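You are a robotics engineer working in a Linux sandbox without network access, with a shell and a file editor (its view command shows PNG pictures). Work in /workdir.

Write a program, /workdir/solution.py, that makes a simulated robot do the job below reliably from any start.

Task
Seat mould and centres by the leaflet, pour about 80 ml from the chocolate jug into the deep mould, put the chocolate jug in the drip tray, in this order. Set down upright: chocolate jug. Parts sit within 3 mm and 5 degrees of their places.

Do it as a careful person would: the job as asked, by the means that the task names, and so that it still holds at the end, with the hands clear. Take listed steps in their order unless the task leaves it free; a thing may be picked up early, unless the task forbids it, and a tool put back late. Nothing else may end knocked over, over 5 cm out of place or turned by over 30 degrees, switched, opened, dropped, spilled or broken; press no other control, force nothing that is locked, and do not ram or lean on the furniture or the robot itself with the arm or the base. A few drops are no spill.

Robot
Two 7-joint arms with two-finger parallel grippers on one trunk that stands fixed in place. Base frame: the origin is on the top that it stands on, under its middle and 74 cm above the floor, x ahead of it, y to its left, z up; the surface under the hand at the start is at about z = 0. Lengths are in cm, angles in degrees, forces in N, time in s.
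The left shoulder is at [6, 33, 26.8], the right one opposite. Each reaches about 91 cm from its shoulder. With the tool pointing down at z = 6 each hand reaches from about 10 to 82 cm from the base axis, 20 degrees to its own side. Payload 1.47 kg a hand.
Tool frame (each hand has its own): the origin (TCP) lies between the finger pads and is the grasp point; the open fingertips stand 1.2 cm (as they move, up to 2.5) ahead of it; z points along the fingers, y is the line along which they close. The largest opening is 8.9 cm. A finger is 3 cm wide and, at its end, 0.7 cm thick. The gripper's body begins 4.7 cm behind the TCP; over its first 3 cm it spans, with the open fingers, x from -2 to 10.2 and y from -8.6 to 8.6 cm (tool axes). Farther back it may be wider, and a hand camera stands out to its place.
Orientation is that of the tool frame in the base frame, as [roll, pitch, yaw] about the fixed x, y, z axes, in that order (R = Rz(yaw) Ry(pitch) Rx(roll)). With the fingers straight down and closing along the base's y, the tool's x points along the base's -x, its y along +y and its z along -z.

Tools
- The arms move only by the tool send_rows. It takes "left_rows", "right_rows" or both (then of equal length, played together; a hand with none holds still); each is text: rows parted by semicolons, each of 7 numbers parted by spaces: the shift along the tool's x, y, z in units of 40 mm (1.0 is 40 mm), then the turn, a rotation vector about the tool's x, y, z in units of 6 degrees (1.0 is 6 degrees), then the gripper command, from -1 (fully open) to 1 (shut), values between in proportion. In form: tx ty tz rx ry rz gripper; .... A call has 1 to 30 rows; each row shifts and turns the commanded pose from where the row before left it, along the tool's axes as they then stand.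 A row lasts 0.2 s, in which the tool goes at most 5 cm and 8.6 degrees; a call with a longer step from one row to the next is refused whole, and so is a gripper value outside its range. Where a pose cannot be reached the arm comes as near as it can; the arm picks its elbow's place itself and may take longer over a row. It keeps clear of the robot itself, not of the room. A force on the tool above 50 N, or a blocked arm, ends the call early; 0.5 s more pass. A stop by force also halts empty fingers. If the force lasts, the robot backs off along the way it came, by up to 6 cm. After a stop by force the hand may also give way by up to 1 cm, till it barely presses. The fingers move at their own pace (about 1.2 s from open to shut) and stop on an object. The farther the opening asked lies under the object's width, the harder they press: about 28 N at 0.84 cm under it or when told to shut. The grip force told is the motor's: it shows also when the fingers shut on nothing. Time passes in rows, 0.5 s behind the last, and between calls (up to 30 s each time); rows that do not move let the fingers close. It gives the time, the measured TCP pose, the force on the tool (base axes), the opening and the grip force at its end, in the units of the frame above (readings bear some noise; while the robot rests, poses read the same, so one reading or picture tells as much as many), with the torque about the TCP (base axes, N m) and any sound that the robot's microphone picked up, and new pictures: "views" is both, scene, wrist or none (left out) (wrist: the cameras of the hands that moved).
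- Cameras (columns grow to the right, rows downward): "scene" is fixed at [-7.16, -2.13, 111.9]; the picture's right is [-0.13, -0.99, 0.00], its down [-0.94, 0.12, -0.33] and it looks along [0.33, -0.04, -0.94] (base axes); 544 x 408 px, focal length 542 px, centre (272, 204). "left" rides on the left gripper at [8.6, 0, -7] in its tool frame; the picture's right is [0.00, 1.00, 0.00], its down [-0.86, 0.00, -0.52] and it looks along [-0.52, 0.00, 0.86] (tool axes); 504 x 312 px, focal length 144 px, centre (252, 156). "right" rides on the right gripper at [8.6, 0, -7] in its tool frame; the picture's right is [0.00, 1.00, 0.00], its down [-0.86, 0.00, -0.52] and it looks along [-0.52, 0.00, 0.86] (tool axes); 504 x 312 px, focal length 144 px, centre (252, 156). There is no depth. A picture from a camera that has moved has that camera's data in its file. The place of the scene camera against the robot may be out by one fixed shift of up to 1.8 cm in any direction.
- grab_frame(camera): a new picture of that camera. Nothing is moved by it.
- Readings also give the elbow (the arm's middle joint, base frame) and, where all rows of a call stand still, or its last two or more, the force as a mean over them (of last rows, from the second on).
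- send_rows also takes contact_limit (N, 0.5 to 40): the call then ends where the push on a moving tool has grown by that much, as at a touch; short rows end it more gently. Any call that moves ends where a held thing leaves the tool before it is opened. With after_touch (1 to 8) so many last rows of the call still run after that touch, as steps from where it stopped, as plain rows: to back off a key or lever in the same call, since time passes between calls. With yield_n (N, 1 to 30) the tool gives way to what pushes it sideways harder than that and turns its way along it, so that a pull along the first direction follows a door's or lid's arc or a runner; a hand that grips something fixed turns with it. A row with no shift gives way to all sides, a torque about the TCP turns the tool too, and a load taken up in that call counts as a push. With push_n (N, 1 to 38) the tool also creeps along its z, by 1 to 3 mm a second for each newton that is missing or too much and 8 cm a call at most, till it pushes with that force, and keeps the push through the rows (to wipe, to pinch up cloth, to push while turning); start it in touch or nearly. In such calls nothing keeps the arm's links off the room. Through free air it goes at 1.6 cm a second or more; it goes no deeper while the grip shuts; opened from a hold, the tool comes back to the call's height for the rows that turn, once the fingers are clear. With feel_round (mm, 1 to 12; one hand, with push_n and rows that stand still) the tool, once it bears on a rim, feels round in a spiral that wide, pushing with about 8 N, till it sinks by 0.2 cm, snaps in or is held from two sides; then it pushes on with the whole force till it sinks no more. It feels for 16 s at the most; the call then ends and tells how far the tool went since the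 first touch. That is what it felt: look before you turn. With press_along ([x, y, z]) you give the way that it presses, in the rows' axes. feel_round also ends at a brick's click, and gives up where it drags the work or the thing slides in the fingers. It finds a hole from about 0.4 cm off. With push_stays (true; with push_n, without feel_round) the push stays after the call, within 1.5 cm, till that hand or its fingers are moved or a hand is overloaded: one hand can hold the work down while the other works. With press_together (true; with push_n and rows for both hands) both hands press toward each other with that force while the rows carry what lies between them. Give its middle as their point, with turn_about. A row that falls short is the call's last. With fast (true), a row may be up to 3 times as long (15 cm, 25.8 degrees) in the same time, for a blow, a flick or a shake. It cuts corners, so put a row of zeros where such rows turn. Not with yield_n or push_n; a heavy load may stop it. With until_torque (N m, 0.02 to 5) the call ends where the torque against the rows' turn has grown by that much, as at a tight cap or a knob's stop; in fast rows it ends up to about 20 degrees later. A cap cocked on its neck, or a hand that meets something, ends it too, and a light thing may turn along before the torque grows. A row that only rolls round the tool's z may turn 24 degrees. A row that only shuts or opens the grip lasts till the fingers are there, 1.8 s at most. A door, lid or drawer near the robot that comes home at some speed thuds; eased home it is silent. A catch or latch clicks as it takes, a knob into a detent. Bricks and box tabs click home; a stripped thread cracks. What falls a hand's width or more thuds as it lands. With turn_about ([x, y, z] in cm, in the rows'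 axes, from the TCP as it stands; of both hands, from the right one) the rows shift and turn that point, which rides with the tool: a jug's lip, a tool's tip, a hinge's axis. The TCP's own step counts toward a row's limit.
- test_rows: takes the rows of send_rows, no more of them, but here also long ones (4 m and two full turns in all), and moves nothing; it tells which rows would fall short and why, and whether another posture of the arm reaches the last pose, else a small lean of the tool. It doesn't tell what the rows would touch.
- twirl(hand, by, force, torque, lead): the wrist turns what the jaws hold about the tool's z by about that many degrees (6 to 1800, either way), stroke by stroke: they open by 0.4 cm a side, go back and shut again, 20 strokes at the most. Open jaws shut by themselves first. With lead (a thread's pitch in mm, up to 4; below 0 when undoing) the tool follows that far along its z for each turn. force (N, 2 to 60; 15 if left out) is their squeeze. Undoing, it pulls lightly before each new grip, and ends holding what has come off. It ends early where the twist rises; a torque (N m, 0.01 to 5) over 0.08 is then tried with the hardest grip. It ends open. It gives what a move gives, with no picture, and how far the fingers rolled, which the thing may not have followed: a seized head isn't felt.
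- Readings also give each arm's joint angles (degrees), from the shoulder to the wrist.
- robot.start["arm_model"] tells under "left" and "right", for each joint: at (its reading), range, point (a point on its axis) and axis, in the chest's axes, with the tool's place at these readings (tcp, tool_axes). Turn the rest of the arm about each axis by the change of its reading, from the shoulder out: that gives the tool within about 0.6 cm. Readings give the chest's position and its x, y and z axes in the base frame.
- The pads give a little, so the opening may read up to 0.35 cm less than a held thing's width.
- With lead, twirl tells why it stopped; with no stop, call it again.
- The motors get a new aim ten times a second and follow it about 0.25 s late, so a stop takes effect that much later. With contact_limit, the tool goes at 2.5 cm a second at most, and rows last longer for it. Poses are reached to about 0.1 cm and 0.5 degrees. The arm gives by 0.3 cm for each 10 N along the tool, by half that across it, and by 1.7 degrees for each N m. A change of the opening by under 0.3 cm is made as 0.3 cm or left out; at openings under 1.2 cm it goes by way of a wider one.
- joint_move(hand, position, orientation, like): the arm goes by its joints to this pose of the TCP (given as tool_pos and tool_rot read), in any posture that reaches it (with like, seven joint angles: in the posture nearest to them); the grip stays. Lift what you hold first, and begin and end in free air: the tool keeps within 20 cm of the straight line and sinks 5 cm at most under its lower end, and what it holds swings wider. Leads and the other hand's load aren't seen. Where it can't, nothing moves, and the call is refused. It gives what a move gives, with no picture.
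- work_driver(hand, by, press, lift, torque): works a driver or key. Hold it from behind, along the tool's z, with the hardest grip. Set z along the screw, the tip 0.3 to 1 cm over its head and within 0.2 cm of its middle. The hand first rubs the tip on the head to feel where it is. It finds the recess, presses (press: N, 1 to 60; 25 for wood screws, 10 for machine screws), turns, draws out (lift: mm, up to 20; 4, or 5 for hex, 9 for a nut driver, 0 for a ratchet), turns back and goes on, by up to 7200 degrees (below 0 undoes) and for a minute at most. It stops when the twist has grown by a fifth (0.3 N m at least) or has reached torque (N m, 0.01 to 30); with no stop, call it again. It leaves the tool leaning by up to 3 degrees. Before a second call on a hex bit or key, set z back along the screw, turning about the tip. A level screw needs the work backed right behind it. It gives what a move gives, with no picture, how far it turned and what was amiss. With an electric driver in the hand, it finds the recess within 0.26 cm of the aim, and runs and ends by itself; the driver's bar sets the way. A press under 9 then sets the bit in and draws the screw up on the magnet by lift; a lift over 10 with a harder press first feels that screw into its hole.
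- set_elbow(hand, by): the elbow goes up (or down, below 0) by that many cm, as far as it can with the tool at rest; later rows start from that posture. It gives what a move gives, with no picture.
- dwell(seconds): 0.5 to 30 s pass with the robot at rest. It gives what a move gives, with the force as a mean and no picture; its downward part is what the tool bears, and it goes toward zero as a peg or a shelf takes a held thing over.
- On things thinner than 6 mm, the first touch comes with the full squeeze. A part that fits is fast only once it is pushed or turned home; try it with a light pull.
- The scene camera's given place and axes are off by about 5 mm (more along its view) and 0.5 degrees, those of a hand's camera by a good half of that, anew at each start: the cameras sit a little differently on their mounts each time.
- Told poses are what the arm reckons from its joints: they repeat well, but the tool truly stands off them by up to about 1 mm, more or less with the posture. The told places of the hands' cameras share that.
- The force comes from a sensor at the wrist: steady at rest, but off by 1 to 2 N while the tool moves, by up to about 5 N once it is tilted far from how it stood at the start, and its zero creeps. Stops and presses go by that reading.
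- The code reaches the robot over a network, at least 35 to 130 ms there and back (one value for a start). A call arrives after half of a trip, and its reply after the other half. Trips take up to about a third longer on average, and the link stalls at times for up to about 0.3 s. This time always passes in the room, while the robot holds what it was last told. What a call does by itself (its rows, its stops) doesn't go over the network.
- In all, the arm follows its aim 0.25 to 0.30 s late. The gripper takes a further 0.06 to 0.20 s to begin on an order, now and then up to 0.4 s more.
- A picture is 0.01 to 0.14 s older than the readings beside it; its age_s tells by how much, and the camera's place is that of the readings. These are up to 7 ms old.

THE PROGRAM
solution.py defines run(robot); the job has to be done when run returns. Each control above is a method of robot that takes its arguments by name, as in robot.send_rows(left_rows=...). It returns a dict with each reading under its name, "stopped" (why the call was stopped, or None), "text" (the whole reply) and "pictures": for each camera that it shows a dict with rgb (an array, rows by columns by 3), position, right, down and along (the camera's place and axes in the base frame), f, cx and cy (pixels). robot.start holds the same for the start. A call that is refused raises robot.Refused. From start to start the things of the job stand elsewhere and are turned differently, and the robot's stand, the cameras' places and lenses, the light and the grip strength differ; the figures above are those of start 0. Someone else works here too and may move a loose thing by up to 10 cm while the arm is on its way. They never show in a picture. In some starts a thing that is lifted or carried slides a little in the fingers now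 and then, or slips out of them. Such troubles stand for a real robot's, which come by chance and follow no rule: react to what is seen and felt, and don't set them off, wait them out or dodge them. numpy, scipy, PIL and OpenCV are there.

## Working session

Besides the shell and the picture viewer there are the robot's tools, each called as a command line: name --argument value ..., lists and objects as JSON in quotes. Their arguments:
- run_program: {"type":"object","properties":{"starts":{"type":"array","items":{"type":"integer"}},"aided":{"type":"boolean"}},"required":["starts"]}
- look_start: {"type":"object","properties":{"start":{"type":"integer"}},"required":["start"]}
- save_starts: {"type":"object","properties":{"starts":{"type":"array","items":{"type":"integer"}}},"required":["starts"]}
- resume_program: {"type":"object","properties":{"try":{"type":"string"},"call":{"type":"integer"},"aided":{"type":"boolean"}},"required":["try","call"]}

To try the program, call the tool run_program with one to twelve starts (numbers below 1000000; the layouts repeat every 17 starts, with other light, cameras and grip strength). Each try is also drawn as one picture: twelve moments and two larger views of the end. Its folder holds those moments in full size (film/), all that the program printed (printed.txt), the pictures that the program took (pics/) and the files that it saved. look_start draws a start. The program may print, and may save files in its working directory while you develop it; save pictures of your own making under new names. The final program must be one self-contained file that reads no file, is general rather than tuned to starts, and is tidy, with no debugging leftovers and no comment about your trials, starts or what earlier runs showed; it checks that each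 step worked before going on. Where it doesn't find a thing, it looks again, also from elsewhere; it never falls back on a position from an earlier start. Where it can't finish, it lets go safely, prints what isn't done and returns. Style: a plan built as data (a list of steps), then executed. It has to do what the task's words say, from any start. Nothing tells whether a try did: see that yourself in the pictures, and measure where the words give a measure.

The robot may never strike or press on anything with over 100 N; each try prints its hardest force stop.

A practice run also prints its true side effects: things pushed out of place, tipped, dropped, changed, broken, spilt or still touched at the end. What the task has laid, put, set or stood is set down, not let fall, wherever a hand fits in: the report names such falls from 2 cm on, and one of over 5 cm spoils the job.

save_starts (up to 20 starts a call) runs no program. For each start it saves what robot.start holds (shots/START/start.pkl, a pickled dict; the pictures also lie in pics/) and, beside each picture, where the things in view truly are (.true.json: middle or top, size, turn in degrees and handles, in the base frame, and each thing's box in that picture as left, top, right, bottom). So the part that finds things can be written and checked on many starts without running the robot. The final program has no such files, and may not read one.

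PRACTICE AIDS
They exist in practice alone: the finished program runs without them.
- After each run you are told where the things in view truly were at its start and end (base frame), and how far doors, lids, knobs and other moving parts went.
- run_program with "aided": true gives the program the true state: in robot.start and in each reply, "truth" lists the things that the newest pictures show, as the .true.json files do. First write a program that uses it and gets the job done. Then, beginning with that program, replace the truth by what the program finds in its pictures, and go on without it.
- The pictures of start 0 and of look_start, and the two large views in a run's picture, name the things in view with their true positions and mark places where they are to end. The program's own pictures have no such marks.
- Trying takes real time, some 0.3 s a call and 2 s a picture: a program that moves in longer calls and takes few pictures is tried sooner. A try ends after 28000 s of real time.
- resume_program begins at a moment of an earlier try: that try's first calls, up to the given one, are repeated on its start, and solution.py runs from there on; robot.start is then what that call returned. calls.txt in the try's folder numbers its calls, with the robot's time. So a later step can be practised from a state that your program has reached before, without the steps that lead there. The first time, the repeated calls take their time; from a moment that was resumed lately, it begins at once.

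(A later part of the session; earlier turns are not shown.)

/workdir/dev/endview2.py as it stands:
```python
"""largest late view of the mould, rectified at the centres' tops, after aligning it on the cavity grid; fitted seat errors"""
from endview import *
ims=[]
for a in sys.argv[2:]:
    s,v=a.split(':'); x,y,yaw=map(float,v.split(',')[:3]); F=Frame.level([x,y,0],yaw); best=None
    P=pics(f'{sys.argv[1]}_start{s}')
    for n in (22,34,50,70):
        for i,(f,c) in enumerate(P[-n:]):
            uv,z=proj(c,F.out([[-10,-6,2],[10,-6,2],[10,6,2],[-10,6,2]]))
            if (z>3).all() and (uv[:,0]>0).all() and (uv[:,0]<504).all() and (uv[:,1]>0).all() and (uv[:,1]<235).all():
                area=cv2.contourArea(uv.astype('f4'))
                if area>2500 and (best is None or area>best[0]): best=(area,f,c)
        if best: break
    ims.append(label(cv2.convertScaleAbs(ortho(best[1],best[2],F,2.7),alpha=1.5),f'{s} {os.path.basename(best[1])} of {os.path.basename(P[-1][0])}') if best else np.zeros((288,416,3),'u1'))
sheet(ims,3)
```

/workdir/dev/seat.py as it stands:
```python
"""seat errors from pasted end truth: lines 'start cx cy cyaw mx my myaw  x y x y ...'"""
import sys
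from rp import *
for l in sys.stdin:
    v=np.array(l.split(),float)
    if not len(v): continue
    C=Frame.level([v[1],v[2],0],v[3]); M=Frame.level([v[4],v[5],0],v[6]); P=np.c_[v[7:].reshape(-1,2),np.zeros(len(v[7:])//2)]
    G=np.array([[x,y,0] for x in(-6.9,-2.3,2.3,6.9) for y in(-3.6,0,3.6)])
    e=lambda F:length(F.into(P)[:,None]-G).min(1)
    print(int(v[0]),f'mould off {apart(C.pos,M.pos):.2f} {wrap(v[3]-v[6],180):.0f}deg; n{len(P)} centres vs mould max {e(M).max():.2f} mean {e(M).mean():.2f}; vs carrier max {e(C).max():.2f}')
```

```bash
cd /workdir && ./py dev/seat.py <<E
5056 32.6 -0.7 -75 32.6 -0.6 -74 38.0 -6.2 34.2 6.9 35.4 2.5 36.6 -1.9 30.9 6.0 32.1 1.6 33.1 -2.9 34.5 -7.3 28.5 0.6 29.8 -3.8 31.0 -8.2 27.2 5.0
5058 28.2 4.2 169 28.2 4.2 -11 35.6 6.4 22.3 8.9 26.7 8.0 31.2 7.2 34.9 2.8 25.9 4.6 30.5 3.6 21.5 5.5 25.3 1.1 29.7 0.2 34.1 -0.8 20.8 2.1
5059 30.2 7.7 -87 30.3 7.7 -87 34.3 1.1 33.4 14.9 33.7 10.2 33.9 5.6 29.9 14.6 30.4 5.4 30.1 10.0 30.6 0.8 26.5 9.9 26.8 5.2 27.0 0.7 26.4 14.5
5060 20.7 3.4 -5 20.7 3.4 -4 27.9 6.5 14.2 7.5 18.8 7.1 23.4 6.8 22.8 -0.3 18.6 3.5 23.0 3.1 13.9 3.9 18.2 -0.1 27.5 2.9 27.3 -0.7 13.7 0.3
5061 35.7 7.8 2 35.6 7.9 2 42.4 11.6 28.6 11.3 33.2 11.3 37.9 11.6 28.7 7.7 38.0 7.9 42.5 7.9 33.4 4.3 38.1 4.2 42.7 4.5 29.0 4.0
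123456 27.9 4.9 144 27.9 4.9 -35 35.5 3.8 24.3 11.8 22.3 8.9 23.9 3.3 28.1 9.1 26.0 6.3 29.7 3.6 33.4 0.9 31.8 6.5 27.6 0.7 31.4 -2.0 20.2 6.0
400017 32.6 -0.6 -75 32.5 -0.6 -74 37.8 -6.3 34.1 7.0 36.5 -1.8 34.4 -7.2 30.9 -8.2 27.1 5.0
654321 50.8 -1.1 -110 50.7 -1.1 -110 51.8 -8.7 56.6 4.1 55.0 -0.1 53.3 -4.5 53.2 5.4 51.6 1.1 50.0 -3.2 48.4 -7.4 48.2 2.3 46.7 -2.0 45.0 -6.3 49.8 6.5
812345 20.7 -8.2 9 20.7 -8.2 9 26.9 -3.5 13.4 -5.6 17.9 -5.0 22.4 -4.2 14.0 -9.3 18.5 -8.5 14.5 -12.9 27.6 -7.1 19.0 -12.1 23.4 -11.4 28.1 -10.6 22.9 -7.8
999983 28.2 4.2 169 28.1 4.3 -11 35.6 6.3 22.2 9.0 26.8 8.0 31.1 7.2 21.5 5.5 25.9 4.7 34.8 2.7 25.3 1.2 29.7 0.1 34.1 -0.8 20.7 2.0
E
./py dev/endview2.py 065 5056:32.6,-0.6,-74 5058:28.2,4.2,-11 5059:30.3,7.7,-87 5060:20.7,3.4,-4 5061:35.6,7.9,2 123456:27.9,4.9,-35 400017:32.5,-0.6,-74 654321:50.7,-1.1,-110 812345:20.7,-8.2,9 999983:28.1,4.3,-11; cat dev/par.py | head -60
```

```text
5056 mould off 0.10 -1deg; n12 centres vs mould max 0.20 mean 0.09; vs carrier max 0.27
5058 mould off 0.00 0deg; n12 centres vs mould max 0.24 mean 0.13; vs carrier max 0.24
5059 mould off 0.10 0deg; n12 centres vs mould max 0.18 mean 0.09; vs carrier max 0.18
5060 mould off 0.00 -1deg; n12 centres vs mould max 0.20 mean 0.11; vs carrier max 0.22
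5061 mould off 0.14 0deg; n11 centres vs mould max 0.24 mean 0.13; vs carrier max 0.22
123456 mould off 0.00 -1deg; n12 centres vs mould max 0.16 mean 0.09; vs carrier max 0.15
400017 mould off 0.10 -1deg; n6 centres vs mould max 0.10 mean 0.06; vs carrier max 0.27
654321 mould off 0.10 0deg; n12 centres vs mould max 0.19 mean 0.13; vs carrier max 0.19
812345 mould off 0.00 0deg; n12 centres vs mould max 0.15 mean 0.09; vs carrier max 0.15
999983 mould off 0.14 0deg; n11 centres vs mould max 0.38 mean 0.21; vs carrier max 0.25
"""level and radius of the disc from many views"""
from rp import *
def par(run,tag='rest',show=False):
    S=[s for s in load(run) if s['tag'].startswith(tag)]
    V=[view(s) for s in S]; j=[Frame(p,r) for n,p,r in S[0]['things'] if n=='jug'][0]
    U=toward(np.arange(0,360,4.)); H=np.arange(-0.6,5,0.04); Rs=np.arange(2.5,2.95,0.02)
    tot=np.zeros((len(Rs),len(H))); each=[]; ims=[]
    for s,v in zip(S,V):
        f=slid_jug(v,j).frame
        f=Frame(at_height(f.pos,j.pos[2]),f.rot)
        eye=f.into(v.frame.pos); img=v.filtered(lack_of_brown); one=np.zeros_like(tot)
        for k,R in enumerate(Rs):
            P=U*R+H[:,None,None]*Z
            mouth=P+((JUG.high-H)/(eye[2]-H))[:,None,None]*(eye-P); shown=length(mouth[...,:2])<2.78-0.3
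            px=v.project(f.out(P)); n=unit(v.project(f.out(P+0.05*U))-px); shown&=v.shows(px)
            fall=v.sample(img,px-1.2*n)-v.sample(img,px+1.2*n)
            one[k]=(np.clip(fall/0.12,-1,1)*shown).sum(1)/np.maximum(shown.sum(1),25)
        tot+=one; each.append((s['tag'][len(tag):],round(H[one[14].argmax()],2),round(one[14].max(),2)))
        if show:
            c=v.project(f.out(4*Z)); r=50;k=3
            u,w=c.round().astype(int); im=cv2.copyMakeBorder(bgr(s),300,300,300,300,0)[w+300-r:w+300+r,u+300-r:u+300+r]
            im=label(np.clip(im.astype(float)*1.6,0,255).astype(np.uint8),s['tag'],k)
            for lvl,col in ((0.1,(0,255,0)),(0.8,(0,0,255))):
                for a in range(0,360,20):
                    p=(v.project(f.out(JUG_BORE*toward(a)+lvl*Z))-[u-r,w-r]+0.5)*k
                    cv2.circle(im,tuple(p.round().astype(int).tolist()),1,col,-1)
            ims.append(im)
    k,i=np.unravel_index(tot.argmax(),tot.shape); print(run,'R',Rs[k].round(2),'level',H[i].round(2),'| at R2.78',H[tot[14].argmax()].round(2)); print(each)
    if show: sheet(ims,5)
if __name__=='__main__':
    for r in sys.argv[1:]: par(r,show=True)
```

View /tmp/m.png

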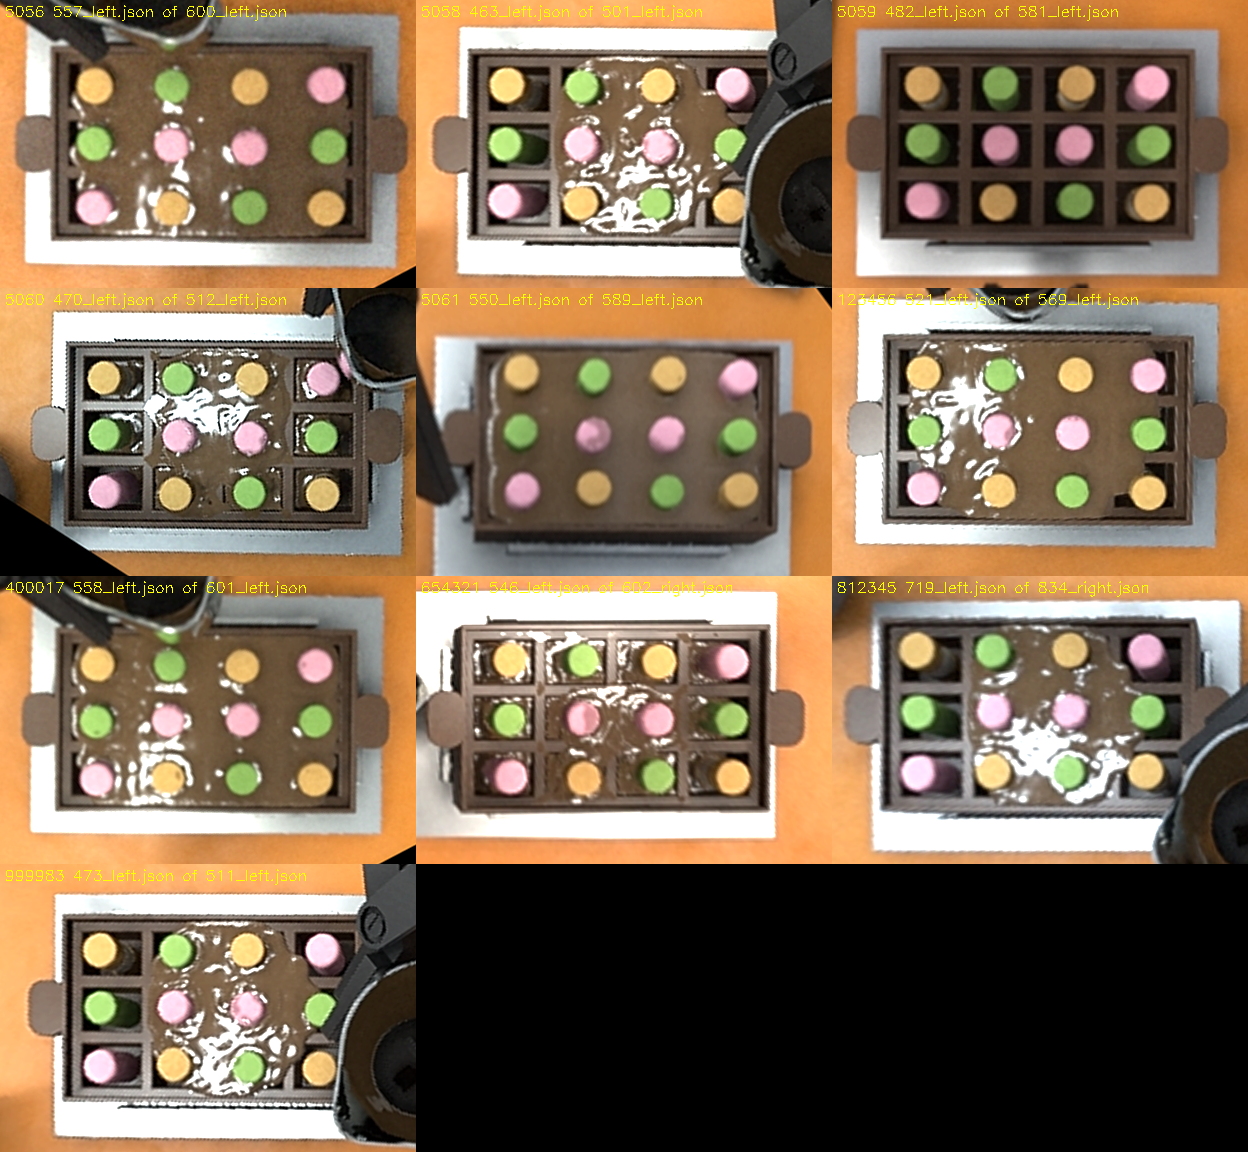

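```bash
cd /workdir && md5sum solution.py final_064.py && ls runs/065_start999983 runs/065_start999983/pics | head -150 && ls runs/065_start5059/film && cat runs/065_start999983/printed.txt
```

```text
88175c08d98e278a07cf63ae9316e2ae  solution.py
88175c08d98e278a07cf63ae9316e2ae  final_064.py
runs/065_start999983:
calls.txt
film
film.png
pics
printed.txt
solution.py

runs/065_start999983/pics:
000_left.json
000_left.png
000_right.json
000_right.png
000_scene.json
000_scene.png
001_left.json
001_left.png
002_right.json
002_right.png
007_left.json
007_left.png
009_left.json
009_left.png
011_left.json
011_left.png
015_right.json
015_right.png
017_right.json
017_right.png
019_right.json
019_right.png
023_left.json
023_left.png
025_left.json
025_left.png
028_left.json
028_left.png
032_right.json
032_right.png
034_right.json
034_right.png
037_right.json
037_right.png
042_right.json
042_right.png
044_right.json
044_right.png
047_right.json
047_right.png
050_right.json
050_right.png
056_right.json
056_right.png
060_right.json
060_right.png
067_right.json
067_right.png
069_right.json
069_right.png
075_left.json
075_left.png
080_left.json
080_left.png
088_right.json
088_right.png
090_right.json
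090_right.png
099_right.json
099_right.png
108_right.json
108_right.png
110_right.json
110_right.png
114_right.json
114_right.png
116_right.json
116_right.png
122_right.json
122_right.png
128_right.json
128_right.png
130_right.json
130_right.png
136_left.json
136_left.png
138_left.json
138_left.png
146_left.json
146_left.png
155_left.json
155_left.png
160_left.json
160_left.png
163_left.json
163_left.png
165_left.json
165_left.png
174_left.json
174_left.png
181_left.json
181_left.png
185_left.json
185_left.png
189_left.json
189_left.png
191_left.json
191_left.png
196_left.json
196_left.png
205_left.json
205_left.png
207_left.json
207_left.png
210_left.json
210_left.png
213_left.json
213_left.png
218_left.json
218_left.png
225_left.json
225_left.png
229_left.json
229_left.png
232_left.json
232_left.png
234_left.json
234_left.png
240_left.json
240_left.png
248_left.json
248_left.png
252_left.json
252_left.png
254_left.json
254_left.png
258_left.json
258_left.png
264_left.json
264_left.png
266_left.json
266_left.png
271_left.json
271_left.png
278_left.json
278_left.png
280_left.json
280_left.png
283_left.json
283_left.png
285_left.json
00_0s.png
01_41s.png
02_64s.png
03_107s.png
04_154s.png
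05_197s.png
06_278s.png
07_351s.png
08_487s.png
09_668s.png
10_742s.png
11_842s.png
About 76 of 97 ml are poured.
All done.
```

```bash
cd /workdir && cat dev/seat.py && cat dev/endview.py
```

```text
"""seat errors from pasted end truth: lines 'start cx cy cyaw mx my myaw  x y x y ...'"""
import sys
from rp import *
for l in sys.stdin:
    v=np.array(l.split(),float)
    if not len(v): continue
    C=Frame.level([v[1],v[2],0],v[3]); M=Frame.level([v[4],v[5],0],v[6]); P=np.c_[v[7:].reshape(-1,2),np.zeros(len(v[7:])//2)]
    G=np.array([[x,y,0] for x in(-6.9,-2.3,2.3,6.9) for y in(-3.6,0,3.6)])
    e=lambda F:length(F.into(P)[:,None]-G).min(1)
    print(int(v[0]),f'mould off {apart(C.pos,M.pos):.2f} {wrap(v[3]-v[6],180):.0f}deg; n{len(P)} centres vs mould max {e(M).max():.2f} mean {e(M).mean():.2f}; vs carrier max {e(C).max():.2f}')
"""rectified top views of the mould and of the jug at the end of unaided runs: endview.py RUN start:x,y,yaw,jx,jy ..."""
import json,glob,sys
from rp import *
def pics(run):
    out=[]
    for f in sorted(glob.glob(f'/workdir/runs/{run}/pics/*.json'),key=lambda f:int(os.path.basename(f).split('_')[0])):
        if 'true' in f or 'scene' in f: continue
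        out.append((f,json.load(open(f))))
    return out
def proj(c,P):
    d=P-np.array(c['position']); z=d@np.array(c['along'])
    return np.stack([c['cx']+c['f']*(d@np.array(c['right']))/z,c['cy']+c['f']*(d@np.array(c['down']))/z],-1),z
def ortho(f,c,F,z,w=13,h=9,k=16):
    x,y=np.meshgrid(np.arange(-w,w,1/k),np.arange(h,-h,-1/k)); uv,_=proj(c,F.out(np.stack([x,y,0*x+z],-1)))
    return cv2.remap(cv2.imread(f[:-4]+'png'),uv[...,0].astype('f4'),uv[...,1].astype('f4'),cv2.INTER_CUBIC)
if __name__=='__main__':
    ims=[]
    for a in sys.argv[2:]:
        s,v=a.split(':'); x,y,yaw=map(float,v.split(',')[:3]); F=Frame.level([x,y,0],yaw); best=None
        P=pics(f'{sys.argv[1]}_start{s}')
        for i,(f,c) in enumerate(P[-28:]):
            uv,z=proj(c,F.out([[-10,-6,2],[10,-6,2],[10,6,2],[-10,6,2]]))
            if (z>3).all() and (uv[:,0]>0).all() and (uv[:,0]<504).all() and (uv[:,1]>0).all() and (uv[:,1]<235).all():
                area=cv2.contourArea(uv.astype('f4'))
                if best is None or area>best[0]: best=(area,f,c)
        ims.append(label(cv2.convertScaleAbs(ortho(best[1],best[2],F,2.5),alpha=1.6),f'{s} {os.path.basename(best[1])} of {os.path.basename(P[-1][0])}') if best else np.zeros((288,416,3),'u1'))
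    sheet(ims,3)
def as_view(f,c,cam,opening):
    c=dict(c,rgb=cv2.imread(f[:-4]+'png')[:,:,::-1].copy()); v=View(c,cam,None,opening)
    mount=Frame(CAMERA_PLACE,np.array([[0,1,0],[-0.856,0,-0.517],[-0.517,0,0.856]]).T); v.tool=v.told@mount.inverse(); return v
```

View /workdir/runs/065_start5059/film/11_842s.png

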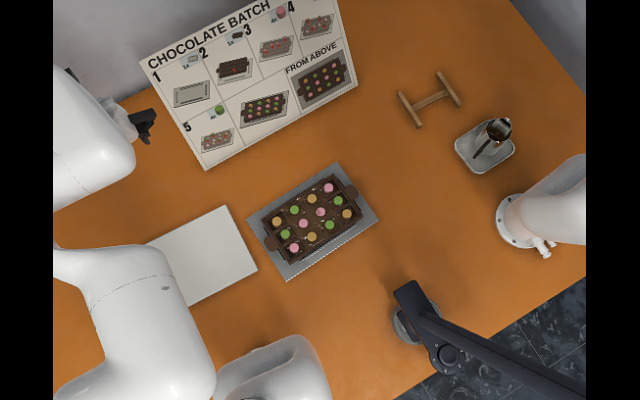

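```bash
cd /workdir && cat runs/065_start999983/calls.txt | awk '{print substr($0,1,110)}' | tail -120; ls runs/065_start999983/pics | sort -n | grep png | tail -40 | tr '\n' ' '
```

```text
348 529.7 s grab_frame
349 531.6 s joint_move
350 531.7 s grab_frame
351 535.1 s joint_move
352 535.2 s grab_frame
353 537.6 s joint_move
354 537.6 s grab_frame
355 544.9 s send_rows
356 548.6 s joint_move
357 550.4 s joint_move
358 550.4 s grab_frame
359 554.9 s send_rows
360 555.0 s grab_frame
361 556.2 s send_rows
362 558.3 s send_rows
363 558.4 s grab_frame
364 559.8 s send_rows
365 563.5 s send_rows
366 563.6 s grab_frame
367 566.0 s send_rows
368 566.1 s grab_frame
369 568.5 s send_rows
370 568.7 s grab_frame
371 571.1 s send_rows
372 571.2 s grab_frame
373 573.6 s send_rows
374 573.6 s grab_frame
375 576.0 s send_rows
376 576.1 s grab_frame
377 578.5 s send_rows
378 578.6 s grab_frame
379 581.0 s send_rows
380 581.2 s grab_frame
381 583.6 s send_rows
382 583.7 s grab_frame
383 586.1 s send_rows
384 586.1 s grab_frame
385 587.4 s send_rows
386 587.5 s grab_frame
387 587.6 s grab_frame
388 587.7 s grab_frame
389 588.8 s send_rows
390 590.6 s send_rows
391 590.7 s grab_frame
392 593.0 s send_rows
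393 593.1 s grab_frame
394 595.5 s send_rows
395 595.5 s grab_frame
396 597.9 s send_rows
397 598.0 s grab_frame
398 600.0 s send_rows
399 600.1 s grab_frame
400 601.3 s send_rows
401 601.4 s grab_frame
402 608.0 s send_rows
403 620.6 s dwell
404 623.2 s send_rows
405 625.8 s dwell
406 627.4 s send_rows
407 627.5 s grab_frame
408 629.8 s send_rows
409 629.9 s grab_frame
410 632.2 s send_rows
411 632.4 s grab_frame
412 634.7 s send_rows
413 634.8 s grab_frame
414 637.0 s send_rows
415 637.0 s grab_frame
416 638.4 s send_rows
417 638.4 s grab_frame
418 642.0 s dwell
419 642.1 s grab_frame
420 647.0 s send_rows
421 647.1 s grab_frame
422 649.5 s send_rows
423 649.6 s grab_frame
424 652.0 s send_rows
425 652.1 s grab_frame
426 654.5 s send_rows
427 654.6 s grab_frame
428 657.0 s send_rows
429 657.1 s grab_frame
430 659.5 s send_rows
431 659.6 s grab_frame
432 662.0 s send_rows
433 662.1 s grab_frame
434 664.5 s send_rows
435 664.5 s grab_frame
436 667.0 s send_rows
437 667.1 s grab_frame
438 669.5 s send_rows
439 669.5 s grab_frame
440 672.0 s send_rows
441 672.0 s grab_frame
442 674.5 s send_rows
443 674.6 s grab_frame
444 677.0 s send_rows
445 677.0 s grab_frame
446 679.1 s send_rows
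447 679.2 s grab_frame
448 680.2 s send_rows
449 680.3 s grab_frame
450 683.5 s send_rows
451 683.5 s grab_frame
452 685.0 s send_rows
453 687.2 s send_rows
454 689.3 s joint_move
455 691.0 s joint_move
456 691.1 s grab_frame
457 692.4 s joint_move
458 692.5 s grab_frame
459 695.0 s joint_move
460 695.1 s grab_frame
461 697.2 s joint_move
462 697.3 s grab_frame
463 698.6 s joint_move
464 698.7 s grab_frame
465 702.3 s send_rows
466 704.7 s joint_move
467 707.0 s joint_move
424_left.png 426_left.png 428_left.png 430_left.png 431_left.png 432_left.png 435_left.png 437_left.png 439_left.png 441_left.png 443_left.png 445_left.png 452_left.png 454_left.png 456_left.png 458_left.png 460_left.png 462_left.png 465_left.png 467_left.png 469_left.png 471_left.png 473_left.png 475_left.png 477_left.png 479_left.png 481_left.png 483_left.png 485_left.png 487_left.png 489_left.png 492_left.png 494_left.png 496_left.png 498_left.png 503_left.png 505_left.png 507_left.png 509_left.png 511_left.png 
```

```bash
cd /workdir && ls src && wc -l solution.py && grep -n "^def \|^class \|^    def " solution.py | head -260
```

```text
00_head.py
10_geometry.py
20_things.py
30_views.py
32_finding.py
34_fitting.py
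40_arms.py
50_bench.py
55_handling.py
60_mould.py
62_centres.py
64_jug.py
90_plan.py
2441 solution.py
22:class Setback(Exception):
26:class Blocked(Setback):
35:def turn(axis, angle):
43:def spin(vector):
48:def length(v):
52:def unit(v):
56:def dot(a, b):
60:def wrap(angle, period=360.0):
64:def toward(heading):
70:def bearing(v):
74:def at_height(point, z):
78:def apart(a, b):
83:def angle_about(axis, a, b):
88:def turns_giving(axis, a, b, value):
99:class Frame:
106:    def level(pos, yaw):
110:    def yaw(self):
114:    def tilt(self):
117:    def out(self, points):
120:    def into(self, points):
123:    def __matmul__(self, other):
126:    def inverse(self):
129:    def nudged(self, change):
138:class Pose:
150:    def of(frame):
156:    def frame(self):
159:    def moved(self, shift):
162:    def raised(self, by):
166:def pose_with(point, place, heading, pitch=0.0):
172:class Kinematics:
175:    def __init__(self, start, hand):
187:    def chain(self, q):
195:    def tools(self, q):
199:    def links(self, q):
208:    def track(self, q, frames):
221:    def postures(self, tool):
229:    def solve(self, tool, last_joint):
255:    def slack(self, q):
258:    def strain(self, q):
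269:class Prism:
281:    def core(self):
284:    def distance(self, points):
291:    def outline(self, step):
302:    def skin(self, step):
308:def cylinder(radius, low, high):
313:class Thing:
319:    def radius(self):
323:    def distance(self, points):
371:def fingertip(opening):
376:def grid(xs, ys, zs, *rest):
380:def hand_spheres(opening):
399:class Camera:
402:    def __init__(self):
410:def hand_hulls(opening):
420:def strength(colours):
424:class View:
427:    def __init__(self, picture, camera, tool, opening):
434:    def table_colour(self):
442:    def frame(self):
446:    def colours(self):
449:    def filtered(self, cue):
454:    def project(self, points, error=None):
458:    def cover(self, hulls, margin=2):
466:    def unhidden(self):
469:    def past_fingers(self):
475:    def without(self, thing):
483:    def sample(image, pixels):
489:    def shows(self, pixels):
498:def ramp(value, zero, one):
502:def paleness(colours):
508:def tint(colours):
513:def not_table(colours):
517:def pale(colours):
521:def dark(colours):
526:def pale_or_dark(colours):
530:def pink(colours):
535:def green(colours):
540:def tan(colours):
546:def smoothed(image):
553:class Chart:
556:    def __init__(self, views, low=(-12, -72), high=(108, 72), step=0.5, plane=ORIGIN):
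562:    def around(views, point, reach, step):
565:    def layer(self, looks, height):
576:    def table(self):
585:    def walls(self, table):
595:    def match(self, layer, stencil, reach, yaws, allowed=True):
609:    def centres(self, allowed=True, height=2.0):
623:def share(mask):
627:def flat_distance(parts, points):
631:def patch_stencil(*parts, rim=1.5):
633:    def stencil(points):
640:def leaflet_stencil(points):
649:class Sign:
670:def brightness(colours):
674:def redness(colours):
678:def yellowness(colours):
685:def read_leaflet(views, sheet):
691:    def dots(points):
701:    def kind_at(place, size, leeway):
726:def rim(prism, height, step=0.4):
732:def silhouette(prism, eye, step=0.4, creases=False):
748:def joined(edges):
752:def in_sight(points, eye, screens):
759:class Shape:
767:class Trace:
770:    def __init__(self, view, shape, frame, reach, screens=()):
790:    def misses(self, frame, error=None):
795:class Fit:
803:    def of(frame, traces):
808:def best_of(fits):
812:def softened(misses, scale):
817:def sliding(frame):
822:def fit(shape, frame, views, ways, reaches, screens=()):
836:def calibrate(shape, frame, views):
853:def greyness(colours):
857:def glow(colours):
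862:def darkness(colours):
866:def shade_and_hue(colours):
871:def blueness(colours):
875:def lack_of_brown(colours):
880:def jug_rim(eye):
882:    def ring(way, angles):
891:def cavity_rims(squash=1.0):
896:def flat_shape(edges, cue, contrast):
913:def slid_jug(view, jug):
922:def chocolate_level(view, jug):
947:def as_path(poses):
954:def paced(path, pace):
963:def frames_of(poses):
967:def detours(start, goal):
977:class Arm:
980:    def __init__(self, rig, hand):
999:    def reading(self, name):
1003:    def frame(self):
1008:    def pose(self):
1012:    def posture(self):
1016:    def has_jug(self):
1019:    def azimuth(self, point):
1022:    def twist(self, pose):
1025:    def unhandiness(self, point):
1030:    def gaps(self, points, touching=()):
1035:    def rooms(self, frames, opening=None, touching=()):
1045:    def room(self, frames, opening=None, touching=()):
1049:    def berth(self):
1052:    def clears(self, frames, berth):
1058:    def link_room(self, postures):
1062:    def links_clear(self, postures):
1067:    def easiest(self, pose, near=None):
1079:    def effort(self, *poses):
1086:    def toil(self, pose, opening, touching=(), least=0.03):
1091:    def can_follow(self, poses, posture):
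1097:    def posture_for(self, pose, then=(), near=None):
1108:    def can_swing(self, a, b, widest, berth):
1119:    def stray(self, a, b):
1127:    def rows(self, poses):
1132:    def send(self, rows, **options):
1137:    def play(self, poses, **options):
1149:    def confirm(self, goal, stopped=None):
1155:    def follow(self, path, pace):
1159:    def escort(self, path):
1167:    def line(self, goal, pace=STEADY):
1170:    def rise(self, by, pace=STEADY):
1173:    def feel(self, goal, limit, creep=1.8):
1183:    def settle(self, goal):
1189:    def sweep(self, start, goal, bulge=0.0):
1198:    def row_way(self, goal, then=(), ceiling=np.inf):
1216:    def swing(self, posture):
1231:    def routes(self, goal, then):
1250:    def joint_way(self, goal, then=()):
1261:    def grow(self, tree, aim, steps):
1273:    def winding_way(self, goal, then=()):
1287:    def shortened(self, postures):
1295:    def travel(self, goal, then=(), pace=STEADY):
1308:    def go(self, goal, then=(), pace=STEADY):
1312:    def withdraw(self):
1319:    def go_home(self):
1325:    def grip(self, opening):
1330:    def squeeze(self):
1338:    def is_gripping(self):
1341:    def take(self, thing):
1347:    def sight_jug(self):
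1354:    def measure_jug(self):
1358:    def check_jug(self):
1367:    def let_go(self, opening):
1371:    def look(self):
1376:def choice(arm, pose):
1381:class Rig:
1384:    def __init__(self, robot):
1393:    def call(self, control, **arguments):
1404:    def dwell(self, seconds):
1407:    def gaps(self, points, touching=()):
1417:    def inland(self, points):
1421:    def other(self, arm):
1424:    def give_way_to(self, arm):
1429:    def observe(self, point, distance, heading=None, pitch=10.0, arms=None):
1446:    def uses(self, arm, pose):
1449:    def note_choice(self, arm, pose):
1453:    def choose(self, options):
1462:    def rule_out_last_choice(self):
1473:class Bench(Rig):
1476:    def __init__(self, robot):
1483:    def __getitem__(self, name):
1487:    def centres(self):
1490:    def seat(self, cavity):
1495:    def screens(self, thing):
1500:    def floor(self, points):
1509:    def free_places(self, near, clearance, but=None):
1517:    def overview(self):
1527:    def lookouts(self, distance, near):
1535:    def spot(self, name, chart):
1544:    def find(self, name, views):
1555:    def measure(self, thing, views, ways=LEVEL, reaches=(6, 3, 2)):
1565:    def check_place(self, name, view, ways=LEVEL, leeway=0.6, reaches=(6, 3, 2)):
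1573:    def locate(self, name, distance=22.0):
1592:    def orient_jug(self, view):
1601:    def move(thing, frame):
1608:    def notice_centres(self, chart):
1629:    def loose_centre(self, kind):
1644:    def refit(self, centre, views):
1650:    def study(self, centre):
1693:def leaning(place, heading, lean):
1697:def lying_at(place):
1701:def possible_walls(bench):
1710:def survey(bench):
1736:def calibrate_camera(bench, arm):
1751:def study_leaflet(bench):
1771:def underside(thing, frame):
1775:def holding_at(frame, hold):
1780:def aloft(arm, pose):
1786:def check_grip(arm):
1791:def lift(arm):
1796:def bring(arm, pose):
1802:def lower(arm, pose, force=4.0, leeway=0.8):
1812:def set_down(arm, pose):
1819:def resting_poses(bench, arm, thing, hold, pitch, clearance, twists):
1831:def handiest(bench, arm, poses):
1840:def put_back(bench, arm):
1853:def recover(bench):
1875:def mould_grip(mould, turned, pitch):
1883:def mould_seat(bench, turned):
1887:def mould_is_seated(bench, view):
1900:def mould_ways(bench):
1912:def measure_hold(bench, arm):
1919:def seat_mould(bench):
1959:def seat_miss(bench, centre, cavity):
1964:def deliveries(bench, centre, cavity):
1980:def pinch(bench, arm, centre):
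1994:def pick_centre(bench, arm, centre, grip):
2011:def see_centre_in_hand(bench, arm, centre):
2020:def deliver(bench, centre, cavity, arm, grip, turned):
2024:    def goal():
2045:def check_mould(bench, view):
2051:def restaging_grips(centre):
2055:    def grip(heading, pitch, depth, slide=0.0):
2076:def restage(bench, centre):
2095:def seat_centre(bench, kind, cavity):
2113:def refind_mould(bench):
2124:def check_centres(bench):
2160:def kept_at(tilt):
2167:def tilt_keeping(amount):
```

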